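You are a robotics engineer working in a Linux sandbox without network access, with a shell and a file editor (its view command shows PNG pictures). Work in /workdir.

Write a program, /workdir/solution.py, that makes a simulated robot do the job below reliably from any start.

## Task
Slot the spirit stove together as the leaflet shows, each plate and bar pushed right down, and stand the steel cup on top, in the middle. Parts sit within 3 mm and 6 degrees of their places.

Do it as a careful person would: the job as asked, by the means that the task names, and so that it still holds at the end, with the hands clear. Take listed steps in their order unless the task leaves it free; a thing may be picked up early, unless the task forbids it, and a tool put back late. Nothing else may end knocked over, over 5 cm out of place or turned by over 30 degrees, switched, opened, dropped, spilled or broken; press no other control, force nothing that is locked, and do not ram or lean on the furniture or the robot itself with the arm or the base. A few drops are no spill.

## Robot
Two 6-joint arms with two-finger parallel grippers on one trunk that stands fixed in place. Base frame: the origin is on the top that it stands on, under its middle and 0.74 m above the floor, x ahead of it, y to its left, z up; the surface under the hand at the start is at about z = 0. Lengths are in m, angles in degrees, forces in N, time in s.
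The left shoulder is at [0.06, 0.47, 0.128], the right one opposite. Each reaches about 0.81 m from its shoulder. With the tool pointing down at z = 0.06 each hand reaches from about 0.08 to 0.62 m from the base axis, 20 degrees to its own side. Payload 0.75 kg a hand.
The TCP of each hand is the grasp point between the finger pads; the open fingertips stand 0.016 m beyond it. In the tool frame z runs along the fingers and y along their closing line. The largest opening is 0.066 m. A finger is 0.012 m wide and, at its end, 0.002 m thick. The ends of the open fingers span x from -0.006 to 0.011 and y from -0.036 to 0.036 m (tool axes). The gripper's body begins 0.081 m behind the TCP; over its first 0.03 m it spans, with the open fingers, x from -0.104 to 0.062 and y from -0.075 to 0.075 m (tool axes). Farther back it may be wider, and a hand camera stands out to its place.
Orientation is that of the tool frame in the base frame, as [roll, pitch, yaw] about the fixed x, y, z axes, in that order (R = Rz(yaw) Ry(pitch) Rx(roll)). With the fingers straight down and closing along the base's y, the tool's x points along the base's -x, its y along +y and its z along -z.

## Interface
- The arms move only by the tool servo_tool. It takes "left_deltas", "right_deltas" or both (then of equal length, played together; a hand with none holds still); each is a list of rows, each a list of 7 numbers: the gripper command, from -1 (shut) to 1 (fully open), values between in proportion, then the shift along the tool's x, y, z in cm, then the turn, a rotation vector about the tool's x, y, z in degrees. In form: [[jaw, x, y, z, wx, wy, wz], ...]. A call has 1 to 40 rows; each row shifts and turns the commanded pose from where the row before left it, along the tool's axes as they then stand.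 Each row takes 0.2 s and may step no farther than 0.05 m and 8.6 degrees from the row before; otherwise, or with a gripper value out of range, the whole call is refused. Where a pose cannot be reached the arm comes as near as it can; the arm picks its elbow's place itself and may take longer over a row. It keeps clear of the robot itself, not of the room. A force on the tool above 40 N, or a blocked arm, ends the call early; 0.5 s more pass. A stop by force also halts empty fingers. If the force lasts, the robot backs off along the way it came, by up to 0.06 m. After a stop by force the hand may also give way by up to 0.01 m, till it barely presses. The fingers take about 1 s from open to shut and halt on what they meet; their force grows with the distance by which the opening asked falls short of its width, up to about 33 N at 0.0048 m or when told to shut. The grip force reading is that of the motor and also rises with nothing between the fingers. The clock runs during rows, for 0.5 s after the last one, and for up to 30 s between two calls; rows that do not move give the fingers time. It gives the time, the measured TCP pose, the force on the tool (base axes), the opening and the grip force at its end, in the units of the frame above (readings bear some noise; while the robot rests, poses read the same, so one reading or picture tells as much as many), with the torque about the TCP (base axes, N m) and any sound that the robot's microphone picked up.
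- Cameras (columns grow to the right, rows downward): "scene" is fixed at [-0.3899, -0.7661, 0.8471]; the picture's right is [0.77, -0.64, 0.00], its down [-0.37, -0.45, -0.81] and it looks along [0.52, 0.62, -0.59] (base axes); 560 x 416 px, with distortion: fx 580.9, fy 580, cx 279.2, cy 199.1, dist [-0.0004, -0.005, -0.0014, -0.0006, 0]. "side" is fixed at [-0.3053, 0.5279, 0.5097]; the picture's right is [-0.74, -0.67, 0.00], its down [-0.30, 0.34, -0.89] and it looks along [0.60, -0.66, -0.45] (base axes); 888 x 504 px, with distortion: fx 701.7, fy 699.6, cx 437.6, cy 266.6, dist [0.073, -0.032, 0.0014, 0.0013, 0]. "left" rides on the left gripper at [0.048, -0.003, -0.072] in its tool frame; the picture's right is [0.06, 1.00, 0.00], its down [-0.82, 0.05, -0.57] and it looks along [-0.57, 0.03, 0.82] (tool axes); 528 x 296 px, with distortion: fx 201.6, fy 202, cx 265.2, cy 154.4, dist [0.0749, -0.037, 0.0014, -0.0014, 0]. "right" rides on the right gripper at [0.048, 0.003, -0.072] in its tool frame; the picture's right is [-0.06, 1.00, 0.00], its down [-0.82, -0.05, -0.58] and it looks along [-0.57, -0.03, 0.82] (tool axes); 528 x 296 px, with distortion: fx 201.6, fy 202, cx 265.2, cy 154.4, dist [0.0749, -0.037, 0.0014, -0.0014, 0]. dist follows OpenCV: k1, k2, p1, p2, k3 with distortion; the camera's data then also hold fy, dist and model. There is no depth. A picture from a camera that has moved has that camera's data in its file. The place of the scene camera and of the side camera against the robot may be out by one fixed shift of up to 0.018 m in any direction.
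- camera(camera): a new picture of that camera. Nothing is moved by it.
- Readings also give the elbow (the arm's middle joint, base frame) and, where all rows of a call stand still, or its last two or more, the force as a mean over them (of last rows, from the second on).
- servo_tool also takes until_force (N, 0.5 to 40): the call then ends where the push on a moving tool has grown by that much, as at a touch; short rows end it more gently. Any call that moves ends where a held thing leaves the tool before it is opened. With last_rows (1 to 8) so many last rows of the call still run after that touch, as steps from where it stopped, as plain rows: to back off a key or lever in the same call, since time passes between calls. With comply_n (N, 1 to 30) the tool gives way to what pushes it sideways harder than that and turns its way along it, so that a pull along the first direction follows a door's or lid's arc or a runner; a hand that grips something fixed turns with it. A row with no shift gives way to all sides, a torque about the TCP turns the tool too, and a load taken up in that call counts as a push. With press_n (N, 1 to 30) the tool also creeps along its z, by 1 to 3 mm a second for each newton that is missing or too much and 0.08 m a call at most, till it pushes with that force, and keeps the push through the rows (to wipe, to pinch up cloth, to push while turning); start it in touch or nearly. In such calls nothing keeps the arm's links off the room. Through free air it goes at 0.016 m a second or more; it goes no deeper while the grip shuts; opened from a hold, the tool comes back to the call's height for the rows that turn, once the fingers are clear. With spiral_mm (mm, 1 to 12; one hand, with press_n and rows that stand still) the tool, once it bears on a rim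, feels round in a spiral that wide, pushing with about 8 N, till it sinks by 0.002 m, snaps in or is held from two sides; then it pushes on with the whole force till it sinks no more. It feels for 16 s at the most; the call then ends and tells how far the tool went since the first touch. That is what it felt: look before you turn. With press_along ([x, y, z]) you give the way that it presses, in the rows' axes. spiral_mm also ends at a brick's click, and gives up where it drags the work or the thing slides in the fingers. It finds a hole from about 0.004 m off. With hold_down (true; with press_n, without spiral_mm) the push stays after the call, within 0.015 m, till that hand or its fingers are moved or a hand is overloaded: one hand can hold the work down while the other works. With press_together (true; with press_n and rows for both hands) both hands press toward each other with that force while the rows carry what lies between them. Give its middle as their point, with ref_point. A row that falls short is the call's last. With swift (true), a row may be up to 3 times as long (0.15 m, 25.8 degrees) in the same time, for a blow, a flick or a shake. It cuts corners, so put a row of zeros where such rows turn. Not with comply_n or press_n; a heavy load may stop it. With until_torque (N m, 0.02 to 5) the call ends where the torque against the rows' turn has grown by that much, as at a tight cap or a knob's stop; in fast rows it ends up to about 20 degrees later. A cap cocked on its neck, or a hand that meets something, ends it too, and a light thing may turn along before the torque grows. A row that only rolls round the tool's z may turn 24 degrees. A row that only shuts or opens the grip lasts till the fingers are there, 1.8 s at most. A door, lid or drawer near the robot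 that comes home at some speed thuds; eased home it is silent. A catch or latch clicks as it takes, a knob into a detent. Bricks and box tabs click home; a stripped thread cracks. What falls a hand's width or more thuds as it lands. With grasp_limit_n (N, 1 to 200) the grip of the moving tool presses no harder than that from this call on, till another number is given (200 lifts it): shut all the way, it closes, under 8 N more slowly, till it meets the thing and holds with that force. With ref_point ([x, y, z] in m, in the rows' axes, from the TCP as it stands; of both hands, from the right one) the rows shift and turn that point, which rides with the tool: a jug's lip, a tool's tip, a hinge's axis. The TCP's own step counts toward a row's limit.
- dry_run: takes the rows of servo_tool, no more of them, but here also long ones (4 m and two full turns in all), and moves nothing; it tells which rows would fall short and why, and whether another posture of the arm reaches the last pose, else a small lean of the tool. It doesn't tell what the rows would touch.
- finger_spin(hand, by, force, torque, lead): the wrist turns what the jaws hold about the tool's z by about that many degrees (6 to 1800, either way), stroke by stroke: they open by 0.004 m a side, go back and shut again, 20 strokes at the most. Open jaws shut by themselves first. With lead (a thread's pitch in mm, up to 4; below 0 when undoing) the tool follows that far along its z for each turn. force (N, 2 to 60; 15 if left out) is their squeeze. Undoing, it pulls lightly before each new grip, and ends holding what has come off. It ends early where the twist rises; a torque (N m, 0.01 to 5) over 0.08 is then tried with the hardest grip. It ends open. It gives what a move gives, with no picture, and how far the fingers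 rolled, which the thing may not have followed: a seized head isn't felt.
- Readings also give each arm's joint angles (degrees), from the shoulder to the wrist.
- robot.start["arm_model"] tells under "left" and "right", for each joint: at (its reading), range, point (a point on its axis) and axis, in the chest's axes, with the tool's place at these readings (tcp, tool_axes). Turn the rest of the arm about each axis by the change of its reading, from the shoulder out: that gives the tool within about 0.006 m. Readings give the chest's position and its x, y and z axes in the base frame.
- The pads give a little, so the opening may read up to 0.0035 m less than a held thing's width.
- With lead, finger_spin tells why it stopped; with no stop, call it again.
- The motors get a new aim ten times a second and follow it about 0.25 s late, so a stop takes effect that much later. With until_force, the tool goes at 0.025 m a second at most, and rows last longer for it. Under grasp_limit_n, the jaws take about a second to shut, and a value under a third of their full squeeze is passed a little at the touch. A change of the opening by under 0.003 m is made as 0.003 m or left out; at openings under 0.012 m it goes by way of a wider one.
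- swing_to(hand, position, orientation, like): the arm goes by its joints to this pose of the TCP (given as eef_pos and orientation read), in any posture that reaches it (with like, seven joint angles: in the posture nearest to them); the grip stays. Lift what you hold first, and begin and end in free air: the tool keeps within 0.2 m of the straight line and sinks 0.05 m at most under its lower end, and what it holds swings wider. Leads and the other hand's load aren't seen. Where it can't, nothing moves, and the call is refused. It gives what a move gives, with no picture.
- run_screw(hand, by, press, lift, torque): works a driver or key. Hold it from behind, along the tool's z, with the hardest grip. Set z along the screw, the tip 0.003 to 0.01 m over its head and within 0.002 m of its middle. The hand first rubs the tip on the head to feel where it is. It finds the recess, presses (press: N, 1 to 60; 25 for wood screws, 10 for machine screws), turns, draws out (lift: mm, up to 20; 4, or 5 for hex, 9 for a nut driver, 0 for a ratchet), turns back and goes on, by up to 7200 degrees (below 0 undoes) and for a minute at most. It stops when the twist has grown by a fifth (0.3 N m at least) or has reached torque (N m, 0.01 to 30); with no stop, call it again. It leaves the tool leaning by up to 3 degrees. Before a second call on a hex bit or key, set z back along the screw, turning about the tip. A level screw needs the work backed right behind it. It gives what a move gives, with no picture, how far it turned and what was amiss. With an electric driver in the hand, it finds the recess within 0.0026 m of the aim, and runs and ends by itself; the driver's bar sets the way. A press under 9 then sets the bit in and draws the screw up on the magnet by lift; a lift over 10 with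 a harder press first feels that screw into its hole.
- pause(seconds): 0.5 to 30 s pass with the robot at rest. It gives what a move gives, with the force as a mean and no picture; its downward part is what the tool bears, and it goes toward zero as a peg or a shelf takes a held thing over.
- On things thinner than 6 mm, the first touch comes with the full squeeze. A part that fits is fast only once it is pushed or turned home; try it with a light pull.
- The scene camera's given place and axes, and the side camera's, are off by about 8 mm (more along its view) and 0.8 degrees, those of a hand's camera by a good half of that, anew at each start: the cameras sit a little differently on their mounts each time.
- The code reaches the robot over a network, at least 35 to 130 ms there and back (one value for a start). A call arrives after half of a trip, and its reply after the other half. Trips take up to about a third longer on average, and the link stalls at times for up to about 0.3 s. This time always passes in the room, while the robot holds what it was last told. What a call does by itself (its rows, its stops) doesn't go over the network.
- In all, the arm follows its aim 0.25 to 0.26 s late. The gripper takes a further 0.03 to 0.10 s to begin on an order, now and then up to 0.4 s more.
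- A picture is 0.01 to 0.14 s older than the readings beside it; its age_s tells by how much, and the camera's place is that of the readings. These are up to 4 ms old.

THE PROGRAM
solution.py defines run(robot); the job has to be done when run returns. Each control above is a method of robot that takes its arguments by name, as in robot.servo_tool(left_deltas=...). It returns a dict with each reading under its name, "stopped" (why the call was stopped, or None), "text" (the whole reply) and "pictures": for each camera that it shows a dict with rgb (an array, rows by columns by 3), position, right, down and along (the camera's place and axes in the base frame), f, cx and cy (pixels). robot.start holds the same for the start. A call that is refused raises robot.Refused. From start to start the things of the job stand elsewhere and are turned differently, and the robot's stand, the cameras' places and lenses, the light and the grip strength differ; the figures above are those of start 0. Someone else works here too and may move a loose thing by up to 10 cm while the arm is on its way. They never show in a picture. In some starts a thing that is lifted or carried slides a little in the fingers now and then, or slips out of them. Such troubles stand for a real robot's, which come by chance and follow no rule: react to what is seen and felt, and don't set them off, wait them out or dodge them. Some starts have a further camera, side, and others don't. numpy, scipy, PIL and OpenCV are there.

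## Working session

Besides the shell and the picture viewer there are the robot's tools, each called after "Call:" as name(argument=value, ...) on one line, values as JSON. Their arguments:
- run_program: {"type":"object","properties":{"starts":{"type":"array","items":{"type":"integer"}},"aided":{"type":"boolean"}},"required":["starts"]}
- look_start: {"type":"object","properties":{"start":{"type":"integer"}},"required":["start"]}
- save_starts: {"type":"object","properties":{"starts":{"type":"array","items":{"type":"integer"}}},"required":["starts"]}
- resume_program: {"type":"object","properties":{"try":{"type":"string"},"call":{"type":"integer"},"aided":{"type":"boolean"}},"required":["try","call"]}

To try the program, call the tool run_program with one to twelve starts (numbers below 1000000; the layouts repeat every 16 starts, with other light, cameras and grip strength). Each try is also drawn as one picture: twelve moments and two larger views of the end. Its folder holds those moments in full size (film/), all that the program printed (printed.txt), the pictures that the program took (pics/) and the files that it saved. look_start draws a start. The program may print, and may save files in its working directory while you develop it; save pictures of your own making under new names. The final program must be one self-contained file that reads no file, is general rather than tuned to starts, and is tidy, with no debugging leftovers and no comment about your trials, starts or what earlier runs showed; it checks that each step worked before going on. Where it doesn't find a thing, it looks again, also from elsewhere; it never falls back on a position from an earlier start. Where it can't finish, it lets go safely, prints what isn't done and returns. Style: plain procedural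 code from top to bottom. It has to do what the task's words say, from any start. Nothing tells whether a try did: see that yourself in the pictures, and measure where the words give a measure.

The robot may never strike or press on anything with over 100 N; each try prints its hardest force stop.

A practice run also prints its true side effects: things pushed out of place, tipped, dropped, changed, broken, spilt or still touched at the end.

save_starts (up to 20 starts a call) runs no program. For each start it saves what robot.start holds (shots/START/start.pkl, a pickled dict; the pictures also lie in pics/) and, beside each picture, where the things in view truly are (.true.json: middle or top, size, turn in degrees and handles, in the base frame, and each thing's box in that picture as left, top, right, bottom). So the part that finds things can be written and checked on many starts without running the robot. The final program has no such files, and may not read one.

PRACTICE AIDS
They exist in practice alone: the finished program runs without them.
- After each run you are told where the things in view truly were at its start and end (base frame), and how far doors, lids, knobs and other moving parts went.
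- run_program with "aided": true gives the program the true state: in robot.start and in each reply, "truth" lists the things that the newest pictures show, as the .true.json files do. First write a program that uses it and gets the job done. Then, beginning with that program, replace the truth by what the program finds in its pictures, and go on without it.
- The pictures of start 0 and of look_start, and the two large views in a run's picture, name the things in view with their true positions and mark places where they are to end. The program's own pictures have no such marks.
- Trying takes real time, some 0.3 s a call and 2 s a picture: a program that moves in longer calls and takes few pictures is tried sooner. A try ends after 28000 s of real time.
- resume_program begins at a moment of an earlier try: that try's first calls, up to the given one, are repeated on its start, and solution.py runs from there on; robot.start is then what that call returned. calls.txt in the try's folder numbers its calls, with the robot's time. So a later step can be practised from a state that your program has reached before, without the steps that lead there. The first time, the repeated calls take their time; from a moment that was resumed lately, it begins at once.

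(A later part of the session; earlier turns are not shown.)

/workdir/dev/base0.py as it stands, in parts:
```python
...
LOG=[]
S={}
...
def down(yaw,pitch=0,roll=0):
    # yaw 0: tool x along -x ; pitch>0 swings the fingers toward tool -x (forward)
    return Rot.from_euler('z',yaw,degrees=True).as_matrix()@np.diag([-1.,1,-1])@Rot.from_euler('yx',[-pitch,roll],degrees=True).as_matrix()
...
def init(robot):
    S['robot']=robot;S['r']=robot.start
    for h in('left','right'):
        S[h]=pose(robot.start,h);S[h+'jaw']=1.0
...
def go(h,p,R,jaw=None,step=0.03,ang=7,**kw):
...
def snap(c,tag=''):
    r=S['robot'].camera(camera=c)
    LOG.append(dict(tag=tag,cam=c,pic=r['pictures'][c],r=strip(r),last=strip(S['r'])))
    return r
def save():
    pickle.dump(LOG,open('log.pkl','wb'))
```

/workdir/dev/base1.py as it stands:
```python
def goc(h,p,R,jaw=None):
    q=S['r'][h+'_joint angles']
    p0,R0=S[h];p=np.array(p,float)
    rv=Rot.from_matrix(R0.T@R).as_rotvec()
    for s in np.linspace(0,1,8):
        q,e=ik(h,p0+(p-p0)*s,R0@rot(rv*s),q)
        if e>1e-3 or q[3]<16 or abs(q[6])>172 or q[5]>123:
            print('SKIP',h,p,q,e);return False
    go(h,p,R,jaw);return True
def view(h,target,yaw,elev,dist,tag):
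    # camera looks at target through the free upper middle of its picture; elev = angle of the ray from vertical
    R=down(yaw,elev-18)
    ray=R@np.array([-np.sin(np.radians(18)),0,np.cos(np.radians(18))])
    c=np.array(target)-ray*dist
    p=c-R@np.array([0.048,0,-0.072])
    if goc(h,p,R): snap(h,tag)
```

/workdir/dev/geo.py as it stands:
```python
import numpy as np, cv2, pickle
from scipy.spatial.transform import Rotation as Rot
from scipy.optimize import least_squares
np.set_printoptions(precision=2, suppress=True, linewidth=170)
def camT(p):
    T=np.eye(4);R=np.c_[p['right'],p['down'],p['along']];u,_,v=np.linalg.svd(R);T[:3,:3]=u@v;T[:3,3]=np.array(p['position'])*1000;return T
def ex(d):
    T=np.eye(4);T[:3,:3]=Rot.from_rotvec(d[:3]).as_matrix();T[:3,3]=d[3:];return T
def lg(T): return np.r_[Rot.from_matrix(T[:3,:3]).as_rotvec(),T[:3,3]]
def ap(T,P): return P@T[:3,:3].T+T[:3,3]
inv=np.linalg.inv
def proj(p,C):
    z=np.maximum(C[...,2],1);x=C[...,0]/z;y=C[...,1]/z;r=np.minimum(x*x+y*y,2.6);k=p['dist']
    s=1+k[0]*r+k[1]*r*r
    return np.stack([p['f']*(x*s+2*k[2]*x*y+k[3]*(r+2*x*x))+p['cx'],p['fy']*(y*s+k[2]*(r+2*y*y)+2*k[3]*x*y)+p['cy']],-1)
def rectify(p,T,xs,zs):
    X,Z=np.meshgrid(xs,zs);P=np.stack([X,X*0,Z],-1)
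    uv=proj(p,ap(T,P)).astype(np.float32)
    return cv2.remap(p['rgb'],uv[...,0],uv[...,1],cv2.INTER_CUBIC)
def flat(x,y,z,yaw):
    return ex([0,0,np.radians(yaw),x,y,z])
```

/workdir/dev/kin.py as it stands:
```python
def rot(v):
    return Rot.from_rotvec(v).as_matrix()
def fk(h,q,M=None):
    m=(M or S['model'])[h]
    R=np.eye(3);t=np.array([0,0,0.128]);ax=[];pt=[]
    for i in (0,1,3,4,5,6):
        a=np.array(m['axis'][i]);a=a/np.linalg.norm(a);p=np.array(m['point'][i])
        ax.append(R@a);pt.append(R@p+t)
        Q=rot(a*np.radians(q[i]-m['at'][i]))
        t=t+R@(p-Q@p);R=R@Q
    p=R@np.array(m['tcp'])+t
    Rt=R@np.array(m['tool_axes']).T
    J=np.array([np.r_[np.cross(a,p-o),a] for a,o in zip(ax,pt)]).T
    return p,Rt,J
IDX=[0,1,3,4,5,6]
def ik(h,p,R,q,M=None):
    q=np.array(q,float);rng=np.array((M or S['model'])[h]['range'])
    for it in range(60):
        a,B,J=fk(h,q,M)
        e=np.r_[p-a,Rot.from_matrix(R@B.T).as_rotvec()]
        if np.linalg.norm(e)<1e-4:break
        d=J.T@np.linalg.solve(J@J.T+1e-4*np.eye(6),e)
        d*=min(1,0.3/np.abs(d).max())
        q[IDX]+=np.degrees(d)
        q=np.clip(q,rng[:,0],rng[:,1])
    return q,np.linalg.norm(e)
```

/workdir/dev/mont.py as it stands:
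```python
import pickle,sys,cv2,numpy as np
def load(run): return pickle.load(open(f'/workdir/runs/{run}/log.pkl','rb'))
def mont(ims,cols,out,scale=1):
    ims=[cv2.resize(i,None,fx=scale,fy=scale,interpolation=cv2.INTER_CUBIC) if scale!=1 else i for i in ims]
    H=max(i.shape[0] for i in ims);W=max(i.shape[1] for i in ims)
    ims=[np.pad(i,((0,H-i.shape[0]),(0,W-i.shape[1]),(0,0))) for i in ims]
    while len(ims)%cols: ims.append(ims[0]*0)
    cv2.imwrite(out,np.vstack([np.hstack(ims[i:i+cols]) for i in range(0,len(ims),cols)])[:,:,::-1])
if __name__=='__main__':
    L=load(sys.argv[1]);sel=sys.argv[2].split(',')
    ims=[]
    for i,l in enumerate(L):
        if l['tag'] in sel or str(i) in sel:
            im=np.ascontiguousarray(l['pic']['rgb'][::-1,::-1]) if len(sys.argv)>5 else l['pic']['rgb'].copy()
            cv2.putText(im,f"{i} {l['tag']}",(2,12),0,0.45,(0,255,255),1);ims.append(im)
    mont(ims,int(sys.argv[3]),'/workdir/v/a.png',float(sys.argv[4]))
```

View /workdir/v/a.png

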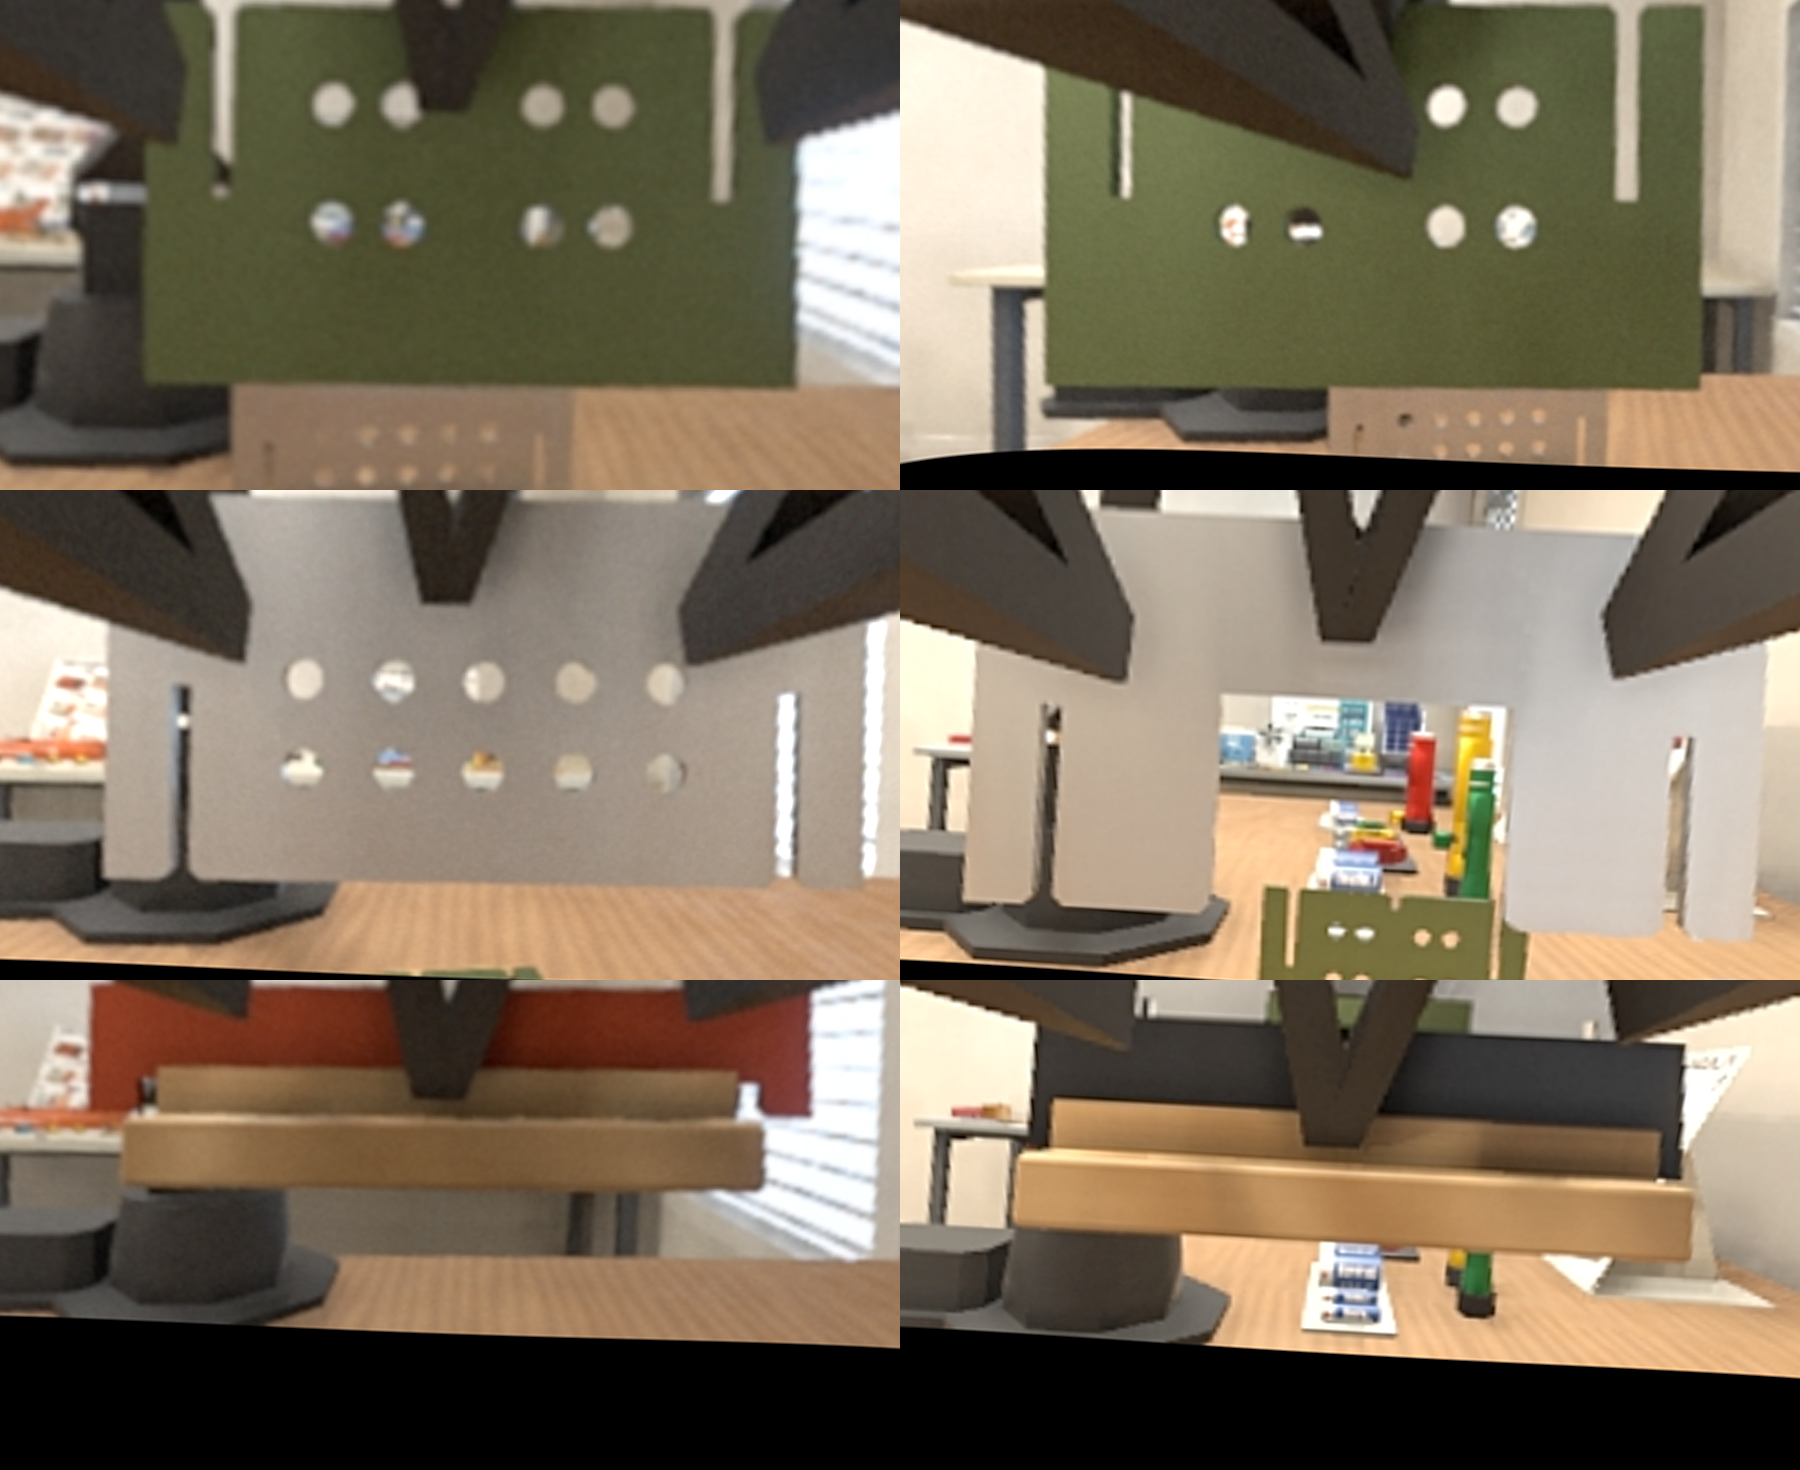

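```bash
cd /workdir/dev; cat > shapes.py <<'EOF'
from geo import *
def chain(points, closed=False):
    p = np.array(points, float)
    q = np.roll(p, -1, 0)
    return list(np.stack([p, q], 1)[:len(p) if closed else -1])
def circle(r, z, n=40):
    a = np.arange(n) * 2 * np.pi / n
    return chain(np.c_[r * np.cos(a), r * np.sin(a), np.full(n, z)], True)
def prism(outline, axis, lo, hi):
    o = np.array(outline, float)
    a, b = np.insert(o, axis, lo, 1), np.insert(o, axis, hi, 1)
    return chain(a, True) + chain(b, True) + list(np.stack([a, b], 1))
def rect(x, y, z):
    return chain([(-x, -y, z), (x, -y, z), (x, y, z), (-x, y, z)], True)
def shape(edges, boxes=(), tubes=(), rounds=()):
    return dict(edges=np.array(edges, float), boxes=np.sort(np.array(boxes, float).reshape(-1, 2, 3), 1), tubes=list(tubes), rounds=list(rounds))
def plate_shape(half, height, top, bottom, holes=(), c=2.5, hr=4.5):
    outline, boxes = [(-half, 0)], []
    for x, w, d in bottom:
        outline += [(x - w - c, 0), (x - w, c), (x - w, d), (x + w, d), (x + w, c), (x + w + c, 0)]
    outline += [(half, 0), (half, height)]
    for x, w, d in top[::-1]:
        outline += [(x + w + c, height), (x + w, height - c), (x + w, height - d), (x - w, height - d), (x - w, height - c), (x - w - c, height)]
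    outline += [(-half, height)]
    edges = prism(outline, 1, -1.5, 1.5)
    for x, z in holes:
        for y in (-1.5, 1.5):
            edges += [e[:, [0, 2, 1]] + (x, 0, z) for e in circle(hr, y, 10)]
    xs = sorted({round(x,3) for x, z in outline})
    for a, b in zip(xs, xs[1:]):
        m = (a + b) / 2
        cut = [max([0] + [d if abs(m - x) < w else c for x, w, d in cuts if abs(m - x) < w + c]) for cuts in (bottom, top)]
        boxes.append([(a - 0.2 * (a > -half), -1.5, cut[0]), (b + 0.2 * (b < half), 1.5, height - cut[1])])
    return shape(edges, boxes)
def rails(y, half, z0, z1, gap, wide, c):
    edges, boxes = [], []
    for s in (-1, 1):
        edges += prism([(y + s * gap, z0), (y + s * gap, z1 - c), (y + s * (gap + c), z1), (y + s * wide, z1), (y + s * wide, z0)], 0, -half, half)
        boxes += [[(-half, y + s * gap, z0), (half, y + s * wide, z1 - c)], [(-half, y + s * (gap + c), z0), (half, y + s * wide, z1)]]
    return edges, boxes
def pan_shape(X=71,Y=81.5,rim=3,zf=4,zr=12,yc=60,half=30,zt=22,gap=2.2,wide=7,c=2.5,ro=31,ri=26.5,rc=28.5,zs=11,zc=9):
    edges = rect(X, Y, 0) + rect(X, Y, zr) + rect(X - rim, Y - rim, zr) + rect(X - rim, Y - rim, zf)
    boxes = [[(-X, -Y, 0), (X, Y, zf)]]
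    for s in (-1, 1):
        boxes += [[(s * X, -Y, 0), (s * (X - rim), Y, zr)], [(-X, s * Y, 0), (X, s * (Y - rim), zr)]]
        e, b = rails(s * yc, half, zf, zt, gap, wide, c)
        edges += e; boxes += b
    edges += circle(ro, zf) + circle(ro, zs) + circle(rc, zs) + circle(ri, zc) + circle(ri, zf)
    return shape(edges, boxes, [(rc, ro, 0, zs), (ri, ro, 0, zc)])
def rack_shape(half=55,Y=70,zb=12,zt=21,gap=1.9,wide=6.5,c=2):
    edges = prism([(-half, -Y), (half, -Y), (half, Y), (-half, Y)], 2, 0, zb)
    boxes = [[(-half, -Y, 0), (half, Y, zb)]]
    for y in (-50, 0, 50):
        e, b = rails(y, half, zb, zt, gap, wide, c)
        edges += e; boxes += b
    return shape(edges, boxes)
def side_shape(xs=50,w=2.4,d=38.5,nw=2.4,nd=7,c=2.5,h1=14,h2=28,z1=32,z2=56,hr=4.5):
    return plate_shape(65,76,[(-xs,w,d),(0,nw,nd),(xs,w,d)],[],[(s*x,z) for s in(-1,1) for x in(h1,h2) for z in(z1,z2)],c,hr)
def vent_shape(xs=60,w=2.4,d=38.5,nw=2.4,nd=7,c=2.5,h=18,z1=22,z2=40,hr=4.5):
    return plate_shape(75,76,[(0,nw,nd)],[(-xs,w,d),(xs,w,d)],[(k*h,z) for k in range(-2,3) for z in(z1,z2)],c,hr)
def door_shape(xs=60,w=2.4,d=38.5,nw=2.4,nd=7,c=2.5,dw=28,dh=42):
    return plate_shape(75,76,[(0,nw,nd)],[(-xs,w,d),(0,dw,dh),(xs,w,d)],[],c)
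def long_shape(xs=60,w=2.4,d=7,nw=2.4,nd=13,c=2.5):
    return plate_shape(72,26,[(0,nw,nd)],[(-xs,w,d),(xs,w,d)],[],c)
def short_shape(xs=50,w=2.4,d=7,nw=2.4,nd=13,c=2.5):
    return plate_shape(62,26,[],[(-xs,w,d),(0,nw,nd),(xs,w,d)],[],c)
def burner_shape(rb=26,rf=28,z1=22,z2=26,rs=26,z3=28,rn=20.5,rt=19,z4=36,ri=12.5):
    return shape(circle(rb,0)+circle(rf,z1)+circle(rf,z2)+circle(rs,z3)+circle(rn,z3)+circle(rn,z4)+circle(rt,38)+circle(ri,38),[],[(0,rb,0,z3),(0,rf,z1,z2),(0,rn,0,z4),(0,rt,0,38)],[(rb,0,z1),(rn,z3,z4)])
def ring_shape(ro=25.5,ri=22):
    return shape(circle(ro,0)+circle(ro,16)+circle(ri,16)+circle(ri,0),[],[(ri,ro,0,16)],[(ro,0,16)])
def cup_shape(ro=32,ri=30,H=70):
    return shape(circle(ro,0)+circle(ro,H)+circle(ri,H),[],[(ri,ro,0,H),(0,ro,0,3)],[(ro,0,H)])

def hidden(sh, P, eye):
    """Which of the points P the solid hides from the eye (all in the solid's frame)."""
    d = eye - P
    d = np.where(np.abs(d) < 1e-6, 1e-6, d)
    out = np.zeros(len(P), bool)
    if len(sh['boxes']):
        a = (sh['boxes'][None, :, 0] + 0.15 - P[:, None]) / d[:, None]
        b = (sh['boxes'][None, :, 1] - 0.15 - P[:, None]) / d[:, None]
        out |= (np.maximum(np.minimum(a, b).max(2), 0) < np.minimum(np.maximum(a, b).min(2), 1)).any(1)
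    for ri, ro, z0, z1 in sh['tubes']:
        a, b = (z0 + 0.15 - P[:, 2]) / d[:, 2], (z1 - 0.15 - P[:, 2]) / d[:, 2]
        a, b = np.maximum(np.minimum(a, b), 0), np.minimum(np.maximum(a, b), 1)
        near = np.clip(-(P[:, :2] * d[:, :2]).sum(1) / (d[:, :2] ** 2).sum(1), a, b)
        ra, rb, rn = (np.linalg.norm(P[:, :2] + t[:, None] * d[:, :2], axis=1) for t in (a, b, near))
        out |= (a < b) & (rn < ro - 0.25) & (np.maximum(ra, rb) > ri + 0.15)
    return out
def view_edges(sh, eye):
    e = [sh['edges']]
    far, a = np.hypot(*eye[:2]), np.arctan2(eye[1], eye[0])
    for r, z0, z1 in sh['rounds']:
        for s in (-1, 1):
            b = a + s * np.arccos(min(r / far, 1))
            e.append([[(r * np.cos(b), r * np.sin(b), z) for z in (z0, z1)]])
    return np.concatenate(e)
def sample(pic, sh, T, others=(), gap=3.0):
    """T object->camera. returns (segment, fraction, px length)"""
    eye = inv(T)[:3, 3]
    e = view_edges(sh, eye)
    C = ap(T, e)
    mid = np.maximum(np.linalg.norm(C.mean(1), axis=1), 30)
    n = np.clip(np.round(np.linalg.norm(e[:, 1] - e[:, 0], axis=1) * pic['f'] / mid / gap), 1, 80).astype(int)
    k = np.repeat(np.arange(len(e)), n)
    t = (np.arange(len(k)) - np.repeat(np.cumsum(n) - n, n) + 0.5) / n[k]
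    d = e[k, 1] - e[k, 0]
    P = e[k, 0] + t[:, None] * d
    C = ap(T, P)
    uv = proj(pic, C)
    tang = proj(pic, ap(T, P + d / n[k, None] * 0.5)) - proj(pic, ap(T, P - d / n[k, None] * 0.5))
    length = np.linalg.norm(tang, axis=1)
    H, W = pic['rgb'].shape[:2]
    ok = (C[:, 2] > 15) & (uv[:, 0] > 3) & (uv[:, 0] < W - 4) & (uv[:, 1] > 3) & (uv[:, 1] < H - 4) & (length > 0.3)
    if 'mask' in pic:
        ok[ok] = ~pic['mask'][uv[ok, 1].astype(int), uv[ok, 0].astype(int)]
    ok[ok] = ~hidden(sh, P[ok], eye)
    for s2, T2 in others:
        Q = inv(T2)
        ok[ok] = ~hidden(s2, ap(Q, C[ok]), Q[:3, 3])
    tang = tang[ok] / length[ok, None]
    return dict(k=k[ok], t=t[ok], P=P[ok], C=C[ok], uv=uv[ok], n=tang[:, ::-1] * (1, -1), len=length[ok])
def profiles(pic, s, reach):
    if 'img' not in pic:
        pic['img'] = cv2.GaussianBlur((pic['rgb'].astype(np.float32) + 4) ** 0.5, (0, 0), 0.5)
    d = np.arange(-reach - 0.5, reach + 0.6, 0.5)
    base = s['uv'][:, None] + d[None, :, None] * s['n'][:, None]
    side = s['n'][:, None, ::-1] * (1, -1)
    prof = sum(cv2.remap(pic['img'], (base + o * side).astype(np.float32), None, cv2.INTER_CUBIC, borderMode=cv2.BORDER_REPLICATE) for o in (-1, 0, 1)) / 3
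    return d[1:-1], np.linalg.norm(prof[:, 2:] - prof[:, :-2], axis=2)
def match(pic, s, reach, sigma, g0=0.35):
    d, g = profiles(pic, s, reach)
    a, b, c = g[:, :-2], g[:, 1:-1], g[:, 2:]
    peak = (b > a) & (b >= c)
    pos = d[1:-1] + 0.25 * (a - c) / np.minimum(a - 2 * b + c, -1e-6) * peak
    w = peak * b * b / (b * b + g0 * g0) * np.exp(-0.5 * (pos / sigma) ** 2)
    j = w.argmax(1); i = np.arange(len(j))
    return pos[i, j], w[i, j]
def overlay(pic, S, sc=3, gam=0.6):
    im = cv2.resize(((pic['rgb'] / 255.) ** gam * 255).astype(np.uint8), None, fx=sc, fy=sc, interpolation=cv2.INTER_CUBIC)
    for s in S:
        for u in s['uv']:
            x, y = ((u + 0.5) * sc - 0.5).round().astype(int)
            im[y:y + 2, x:x + 2] = (0, 255, 255)
    return im
EOF
cat > gfit.py <<'EOF'
from shapes import *
from mont import *
import inspect
def defaults(f): return {k:v.default for k,v in inspect.signature(f).parameters.items()}
def jac(pic,s):
    C=s['C'];G=np.stack([((proj(pic,C+e*0.05)-proj(pic,C-e*0.05))*s['n']).sum(1)*10 for e in np.eye(3)],1)
    return np.c_[np.cross(C,G),G]      # twist in the camera frame
def coarse(pic,sh,T,sr=0.035,st=4,others=(),seed=0):
    rng=np.random.default_rng(seed)
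    for rnd,(reach,k) in enumerate(((20,1),(8,0.3))):
        s=sample(pic,sh,T,others,4);J=jac(pic,s);d,g=profiles(pic,s,reach)
        g=g*g/(g*g+0.5**2);c=s['C'].mean(0)
        A=np.diag([sr]*3+[st]*3)*k
        B=np.eye(6);B[3:,:3]=np.cross(np.eye(3),c)   # turn about the object's middle
        L=np.c_[A,B@np.diag([sr*.5]*3+[0]*3)*k];mu=np.zeros(12);Cv=np.eye(12)
        for it in range(10):
            X=rng.multivariate_normal(mu,Cv,1500);o=(X@L.T)@J.T
            sp=max(0.01,np.median(o.std(0))*0.5)
            gs=cv2.GaussianBlur(g,(0,1),sp*2)
            sc=gs[np.arange(len(J)),np.clip(((o-d[0])*2).round().astype(int),0,len(d)-1)]@s['len']
            el=X[np.argsort(-sc)[:80]];mu=el.mean(0);Cv=np.cov(el.T)*1.2+1e-6*np.eye(12)
        T=ex(L@mu)@T
    return T
def solve(f,views,free,par=None,iters=14,ps=2.0,verbose=True,s0=2.0):
    par=dict(defaults(f),**(par or {}));p0=dict(par)
    for it in range(iters):
        sig=max(0.7,s0*0.8**it);sh=f(**par);n=len(free);H=np.zeros((n+6*len(views),)*2);b=np.zeros(len(H));rms=[]
        shs=[f(**dict(par,**{k:par[k]+0.01})) for k in free]
        for i,v in enumerate(views):
            pic,T=v['pic'],v['T'];s=sample(pic,sh,T,v.get('others',()));v['s']=s
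            r,w=match(pic,s,5,sig);w=w*s['len']/3
            J=jac(pic,s);Js=[]
            eye=inv(T)[:3,3]
            for s2 in shs:
                e=view_edges(s2,eye);P=e[s['k'],0]+s['t'][:,None]*(e[s['k'],1]-e[s['k'],0])
                Js.append(((proj(pic,ap(T,P))-s['uv'])*s['n']).sum(1)*100)
            J=np.column_stack(Js+[J]);idx=np.r_[np.arange(n),n+6*i+np.arange(6)].astype(int)
            H[np.ix_(idx,idx)]+=(J*w[:,None]).T@J;b[idx]+=J.T@(w*r);rms.append((np.sqrt((w*r*r).sum()/w.sum()),w.sum()/(s['len'].sum()/3)))
        H+=np.diag([1/ps**2]*n+[300,300,300,.02,.02,.02]*len(views));b[:n]+=np.array([p0[k]-par[k] for k in free])/ps**2
        x=np.linalg.solve(H,b)
        for j,k in enumerate(free): par[k]+=x[j]
        for i,v in enumerate(views): v['T']=ex(x[n+6*i:n+6*i+6])@v['T']
    if verbose: print(f.__name__,{k:round(float(par[k]),2) for k in free},'\n  rms/fit',np.array(rms).T)
    return par
def fingermask(L,cam,w):
    ims=[l['pic']['rgb'].max(2) for l in L if l['cam']==cam and abs(l['last'][cam+'_width']-w)<0.002]
    m=np.percentile(ims,92,axis=0);m=cv2.GaussianBlur(m,(0,0),1)
    m=m<0.55*np.median(m[:60,200:330])
    return cv2.dilate(m.astype(np.uint8),np.ones((9,9)))>0
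EOF
cat > g2.py <<'EOF'
from gfit import *
L=load('005_start4');mask=fingermask(L,'left',0.066)
V=[]
for i in range(5,14):
    pic=L[i]['pic'];pic['mask']=mask
    T=inv(camT(pic))@flat(234,63,0,-5)
    V.append(dict(pic=pic,T=coarse(pic,pan_shape(),T)))
solve(pan_shape,V,[])
par=solve(pan_shape,V,[k for k in defaults(pan_shape) if k not in('Y','zt')],iters=25)
for v in V: print(lg(inv(camT(v['pic']))@flat(234,63,0,-5)@inv(v['T']))*([57.3]*3+[1]*3))
mont([overlay(v['pic'],[v['s']])[:560,250:1300] for v in (V[2],V[3],V[6],V[8])],2,'/workdir/v/a.png',0.85)
EOF
python3 g2.py
```

```text
pan_shape {} 
  rms/fit [[0.45 0.48 0.47 0.47 0.55 0.49 0.57 0.47 0.5 ]
 [0.6  0.54 0.49 0.51 0.47 0.53 0.44 0.54 0.47]]
pan_shape {'X': 71.04, 'rim': 3.04, 'zf': 7.1, 'zr': 13.34, 'yc': 59.72, 'half': 29.63, 'gap': 1.62, 'wide': 6.99, 'c': 2.07, 'ro': 31.01, 'ri': 28.43, 'rc': 28.68, 'zs': 10.92, 'zc': 7.07} 
  rms/fit [[0.38 0.33 0.3  0.38 0.38 0.42 0.51 0.34 0.38]
 [0.69 0.78 0.83 0.65 0.65 0.64 0.53 0.78 0.64]]
[-1.61  0.76 -1.16 -5.18  0.88 -4.37]
[-1.66  0.66 -0.99 -4.31  0.12 -4.4 ]
[-1.67  1.01 -0.71 -4.59 -1.26 -3.27]
[-1.11  0.   -1.19 -6.21  1.33 -4.3 ]
[-1.39  0.56 -0.06 -5.5   1.34 -3.72]
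[ 0.55  0.82 -0.21 -2.24  3.8  -0.76]
[ 2.82 -0.66 -0.35 -1.06  8.78 -1.59]
[-0.38  1.67 -0.17 -2.61  3.56 -3.92]
[ 1.26  0.8  -0.32 -0.46  3.24 -3.53]
```

View /workdir/v/a.png

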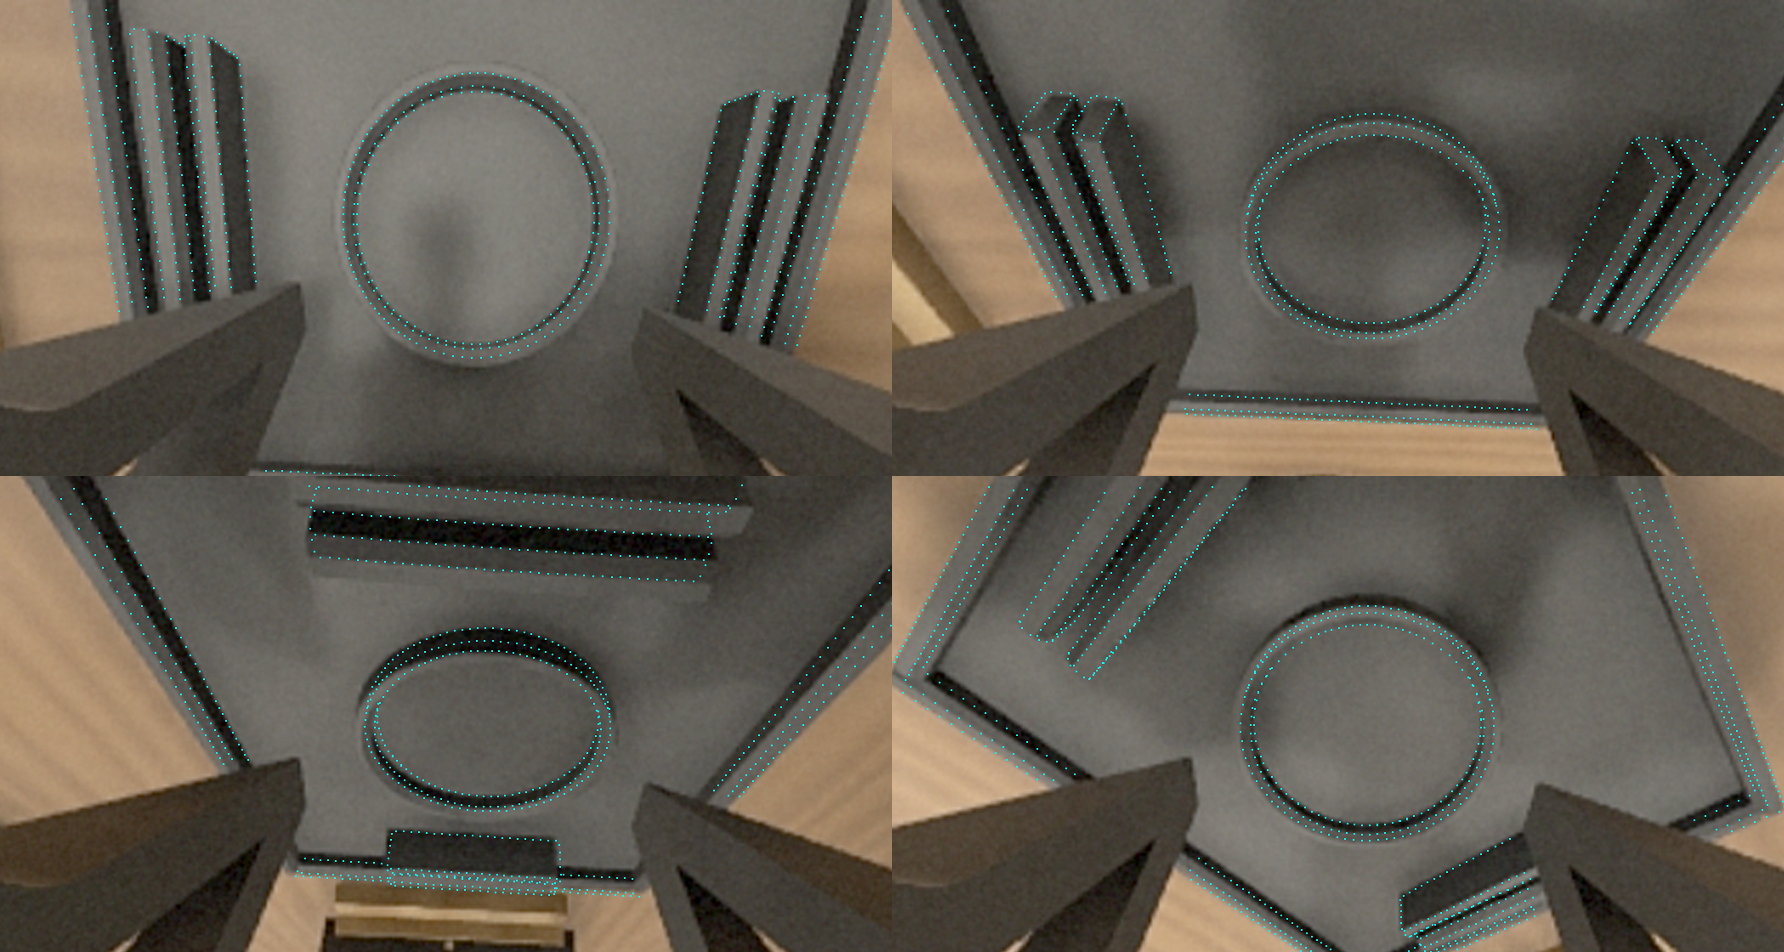

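```bash
cd /workdir/dev; cat > g2.py <<'EOF'
from gfit import *
L=load('005_start4');mask=fingermask(L,'left',0.066)
par=dict(zf=6,zr=13,gap=2,c=2.3,ro=33,rc=31,ri=28.7,zs=13,zc=11)
V=[]
for i in range(5,14):
    pic=L[i]['pic'];pic['mask']=mask
    T=inv(camT(pic))@flat(234,63,0,-5)
    V.append(dict(pic=pic,T=coarse(pic,pan_shape(**par),T)))
for rep in range(2):
    solve(pan_shape,V,[],par)
    par=solve(pan_shape,V,[k for k in defaults(pan_shape) if k not in('Y','zt')],par,iters=25)
    if rep==0:
        for v in V: v['T']=coarse(v['pic'],pan_shape(**par),v['T'],0.02,2)
for v in V: print(lg(inv(camT(v['pic']))@flat(234,63,0,-5)@inv(v['T'])@inv(camT(v['pic']))@camT(v['pic']))*([57.3]*3+[1]*3))
mont([overlay(v['pic'],[v['s']])[:560,250:1300] for v in (V[2],V[3],V[6],V[8])],2,'/workdir/v/a.png',0.85)
EOF
python3 g2.py
```

```text
pan_shape {} 
  rms/fit [[0.38 0.44 0.53 0.49 0.48 0.46 0.52 0.45 0.47]
 [0.67 0.67 0.59 0.57 0.58 0.62 0.52 0.64 0.58]]
pan_shape {'X': 70.19, 'rim': 3.18, 'zf': 6.57, 'zr': 12.51, 'yc': 59.31, 'half': 29.5, 'gap': 1.66, 'wide': 6.91, 'c': 2.03, 'ro': 32.52, 'ri': 28.48, 'rc': 30.39, 'zs': 12.99, 'zc': 11.19} 
  rms/fit [[0.38 0.36 0.39 0.41 0.38 0.43 0.46 0.44 0.43]
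 [0.68 0.75 0.76 0.68 0.68 0.66 0.59 0.68 0.63]]
pan_shape {} 
  rms/fit [[0.38 0.35 0.39 0.41 0.38 0.43 0.46 0.44 0.39]
 [0.68 0.75 0.76 0.68 0.68 0.66 0.59 0.68 0.66]]
pan_shape {'X': 70.16, 'rim': 3.24, 'zf': 6.53, 'zr': 12.34, 'yc': 59.18, 'half': 29.49, 'gap': 1.65, 'wide': 6.89, 'c': 2.03, 'ro': 32.53, 'ri': 28.45, 'rc': 30.36, 'zs': 13.04, 'zc': 11.13} 
  rms/fit [[0.38 0.36 0.39 0.4  0.38 0.43 0.45 0.44 0.39]
 [0.68 0.74 0.75 0.68 0.68 0.66 0.6  0.68 0.66]]
[-0.46  0.86 -1.08 -5.62  5.02 -0.76]
[-0.93  0.59 -1.02 -4.02  1.62 -2.43]
[-1.05  0.89 -0.72 -4.22 -0.38 -1.8 ]
[-2.26 -0.32 -1.03 -5.65 -1.69 -4.5 ]
[-1.69  1.09  0.5  -6.76  0.8  -2.67]
[ 0.25  2.11  1.5  -6.36  2.61 -1.35]
[ 1.39  0.21 -0.07 -2.71  4.3  -3.15]
[ 0.17  4.1   0.61 -8.7   4.78 -2.85]
[ 0.65  0.05 -0.96  1.48  1.82 -2.81]
```

View /workdir/v/a.png

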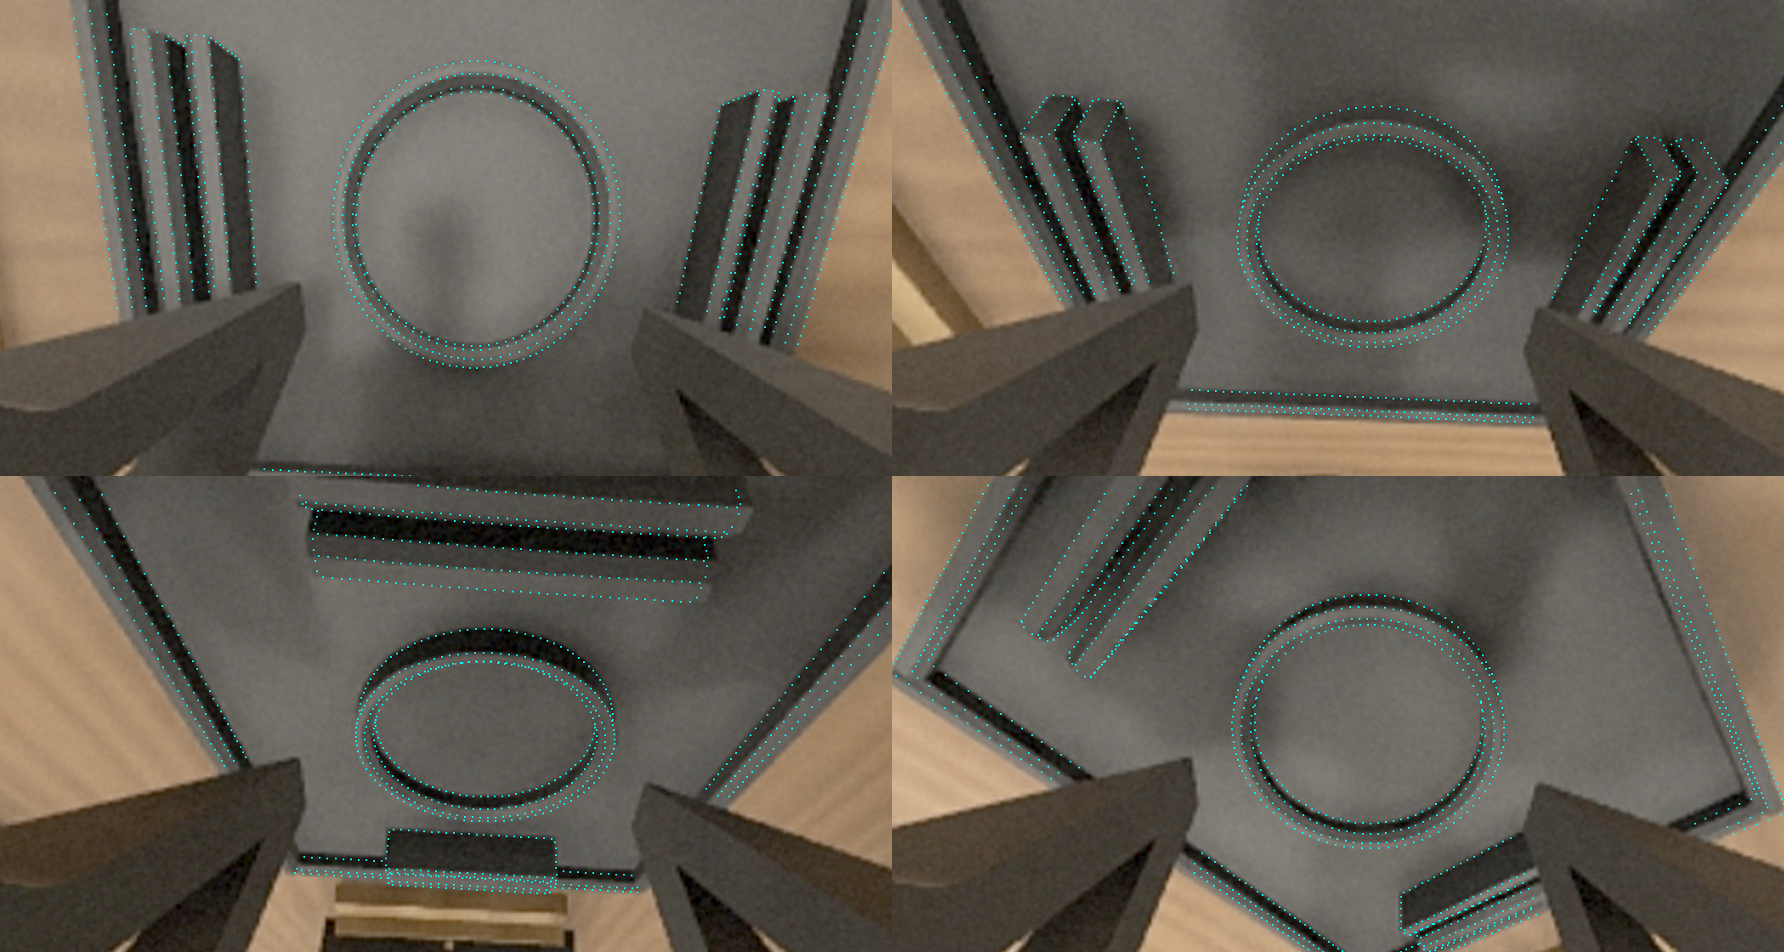

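```bash
cd /workdir; cat > dev/e5.py <<'EOF'
def ok(h,p,R):
    q=S['r'][h+'_joint angles'];p0,R0=S[h];rv=Rot.from_matrix(R0.T@R).as_rotvec()
    for s in np.linspace(0,1,8):
        q,e=ik(h,p0+(p-p0)*s,R0@rot(rv*s),q)
        if e>1e-3 or q[3]<20 or abs(q[6])>168 or q[5]>120 or q[5]<15 or abs(q[4])>80: return False
    return True
def rview(h,target,rng,dmin,dmax,tag,zmin,emax=50):
    for k in range(200):
        yaw=rng.uniform(-130,130);elev=rng.uniform(-10,emax);dist=rng.uniform(dmin,dmax)
        R=down(yaw,elev-18,rng.uniform(-10,10))
        ray=R@np.array([-np.sin(np.radians(18)),0,np.cos(np.radians(18))])
        p=np.array(target)-ray*dist-R@np.array([0.048,0,-0.072])+np.r_[rng.normal(0,0.012,2),0]
        if p[2]>zmin and p[0]>0.17 and p[0]<0.47 and ok(h,p,R):
            go(h,p,R);snap(h,tag);return
def run(robot):
    init(robot);S['model']=robot.start['arm_model']
    T=robot.start['truth'];rng=np.random.default_rng(1)
    LOG.append(dict(tag='start',cam='',truth=T,model=S['model']))
    C=lambda n,sg=0:[t for t in T if t['name']==n and t['centre'][1]*sg>=0][0]['centre']
    try:
        goc('right',[0.3,-0.35,0.25],down(0))
        for h,sg in (('left',1),('right',-1)):
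            goc(h,[0.25,sg*0.1,0.2],down(0))
            for i in range(16): rview(h,C('stove pan'),rng,0.12,0.24,'pan',0.075,40)
            goc(h,[0.25,sg*0.15,0.2],down(0))
            for i in range(12): rview(h,C('plate rest',sg),rng,0.18,0.28,'rack',0.125)
            goc(h,[0.3,sg*0.2,0.2],down(0))
            for n in (('spirit burner','flame ring') if h=='left' else ('steel cup',)):
                goc(h,[0.35,sg*0.2,0.18],down(0))
                for i in range(5): rview(h,C(n),rng,0.12,0.2,n,0.11 if n=='steel cup' else 0.07,55)
                goc(h,[S[h][0][0],S[h][0][1],0.18],S[h][1])
            goc(h,[0.4,sg*0.3,0.2],down(0))
            for jaw in (1,0.5,0,-0.5,-1):
                go(h,*S[h],jaw);go(h,*S[h],jaw);snap(h,'jaw')
            go(h,[0.3,sg*0.35,0.25],down(0),1)
    finally:
        save()
EOF
cat dev/base0.py dev/kin.py dev/base1.py dev/e5.py | sed "s/^    print('go'.*$//" > solution.py
```

```text
(no output)
```

Call:
run_program(starts=[5,11], aided=true)

```text
start 5: the program ran to its end; ended at 263 s after 189 calls; force stops 0; side effects: none; picture: runs/007_start5/film.png
truly, at the start (base frame, m): stove pan middle [0.202, 0.011, 0.011], turned -83.0 degrees; side plate middle [0.239, 0.225, 0.05], turned 9.0 degrees; side plate middle [0.28, -0.262, 0.05], turned 1.0 degrees; door plate middle [0.279, -0.212, 0.05], turned 1.0 degrees; vent plate middle [0.231, 0.275, 0.05], turned 9.0 degrees; long pot bar middle [0.247, 0.176, 0.025], turned 9.0 degrees; short pot bar middle [0.278, -0.162, 0.025], turned 1.0 degrees; spirit burner middle [0.451, 0.179, 0.019], turned 166.0 degrees; flame ring middle [0.368, 0.072, 0.008], turned -159.0 degrees; steel cup middle [0.424, -0.179, 0.035], turned 65.0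 degrees; plate rest middle [0.279, -0.212, 0.011], turned -89.0 degrees; plate rest middle [0.239, 0.225, 0.011], turned -81.0 degrees; stove leaflet middle [0.656, 0.093, 0.133], turned -90.0 degrees; penlight cell middle [0.265, -0.48, 0.012], turned -90.0 degrees; green flashlight middle [0.38, -0.535, 0.073], turned -81.0 degrees; penlight cell middle [0.265, -0.52, 0.012], turned -90.0 degrees
truly, at the end (base frame, m): stove pan middle [0.202, 0.011, 0.011], turned -83.0 degrees; side plate middle [0.239, 0.225, 0.05], turned 9.0 degrees; side plate middle [0.28, -0.262, 0.05], turned 1.0 degrees; door plate middle [0.279, -0.212, 0.05], turned 1.0 degrees; vent plate middle [0.231, 0.275, 0.05], turned 9.0 degrees; long pot bar middle [0.247, 0.176, 0.025], turned 9.0 degrees; short pot bar middle [0.278, -0.162, 0.025], turned 1.0 degrees; spirit burner middle [0.451, 0.179, 0.019], turned 166.0 degrees; flame ring middle [0.368, 0.072, 0.008], turned -159.0 degrees; steel cup middle [0.424, -0.179, 0.035], turned 65.0 degrees; penlight cell middle [0.265, -0.48, 0.012], turned -90.0 degrees; plate rest middle [0.279, -0.212, 0.011], turned -89.0 degrees; plate rest middle [0.239, 0.225, 0.011], turned -81.0 degrees; green flashlight middle [0.38, -0.535, 0.073], turned -81.0 degrees; penlight cell middle [0.265, -0.52, 0.012], turned -90.0 degrees; d cell middle [0.265, -0.569, 0.022], turned -90.0 degrees

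start 11: the program ran to its end; ended at 279 s after 189 calls; force stops 0; side effects: none; picture: runs/007_start11/film.png
truly, at the start (base frame, m): stove pan middle [0.268, 0.005, 0.011], turned -131.0 degrees; side plate middle [0.315, 0.213, 0.05], turned 5.0 degrees; side plate middle [0.326, -0.305, 0.05], turned -8.0 degrees; door plate middle [0.333, -0.255, 0.05], turned -8.0 degrees; vent plate middle [0.311, 0.262, 0.05], turned 5.0 degrees; long pot bar middle [0.319, 0.163, 0.025], turned 5.0 degrees; short pot bar middle [0.34, -0.206, 0.025], turned -8.0 degrees; spirit burner middle [0.47, 0.137, 0.019], turned -112.0 degrees; flame ring middle [0.484, -0.024, 0.008], turned 65.0 degrees; steel cup middle [0.469, -0.218, 0.035], turned 109.0 degrees; plate rest middle [0.315, 0.213, 0.011], turned -85.0 degrees; plate rest middle [0.333, -0.255, 0.011], turned -98.0 degrees; stove leaflet middle [0.649, -0.011, 0.133], turned -93.0 degrees; penlight cell middle [0.265, -0.48, 0.012], turned -90.0 degrees; green flashlight middle [0.38, -0.535, 0.073], turned -81.0 degrees; penlight cell middle [0.265, -0.52, 0.012], turned -90.0 degrees
truly, at the end (base frame, m): stove pan middle [0.239, -0.068, 0.011], turned -127.0 degrees; side plate middle [0.315, 0.213, 0.05], turned 5.0 degrees; side plate middle [0.326, -0.305, 0.05], turned -8.0 degrees; door plate middle [0.333, -0.255, 0.05], turned -8.0 degrees; vent plate middle [0.311, 0.262, 0.05], turned 5.0 degrees; long pot bar middle [0.319, 0.163, 0.025], turned 5.0 degrees; short pot bar middle [0.34, -0.206, 0.025], turned -8.0 degrees; spirit burner middle [0.47, 0.137, 0.019], turned -112.0 degrees; flame ring middle [0.484, -0.024, 0.008], turned 65.0 degrees; steel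 cup middle [0.469, -0.218, 0.035], turned 109.0 degrees; plate rest middle [0.333, -0.255, 0.011], turned -98.0 degrees; penlight cell middle [0.265, -0.48, 0.012], turned -90.0 degrees; green flashlight middle [0.38, -0.535, 0.073], turned -81.0 degrees; plate rest middle [0.315, 0.213, 0.011], turned -85.0 degrees; penlight cell middle [0.265, -0.52, 0.012], turned -90.0 degrees; d cell middle [0.265, -0.569, 0.022], turned -90.0 degrees
```

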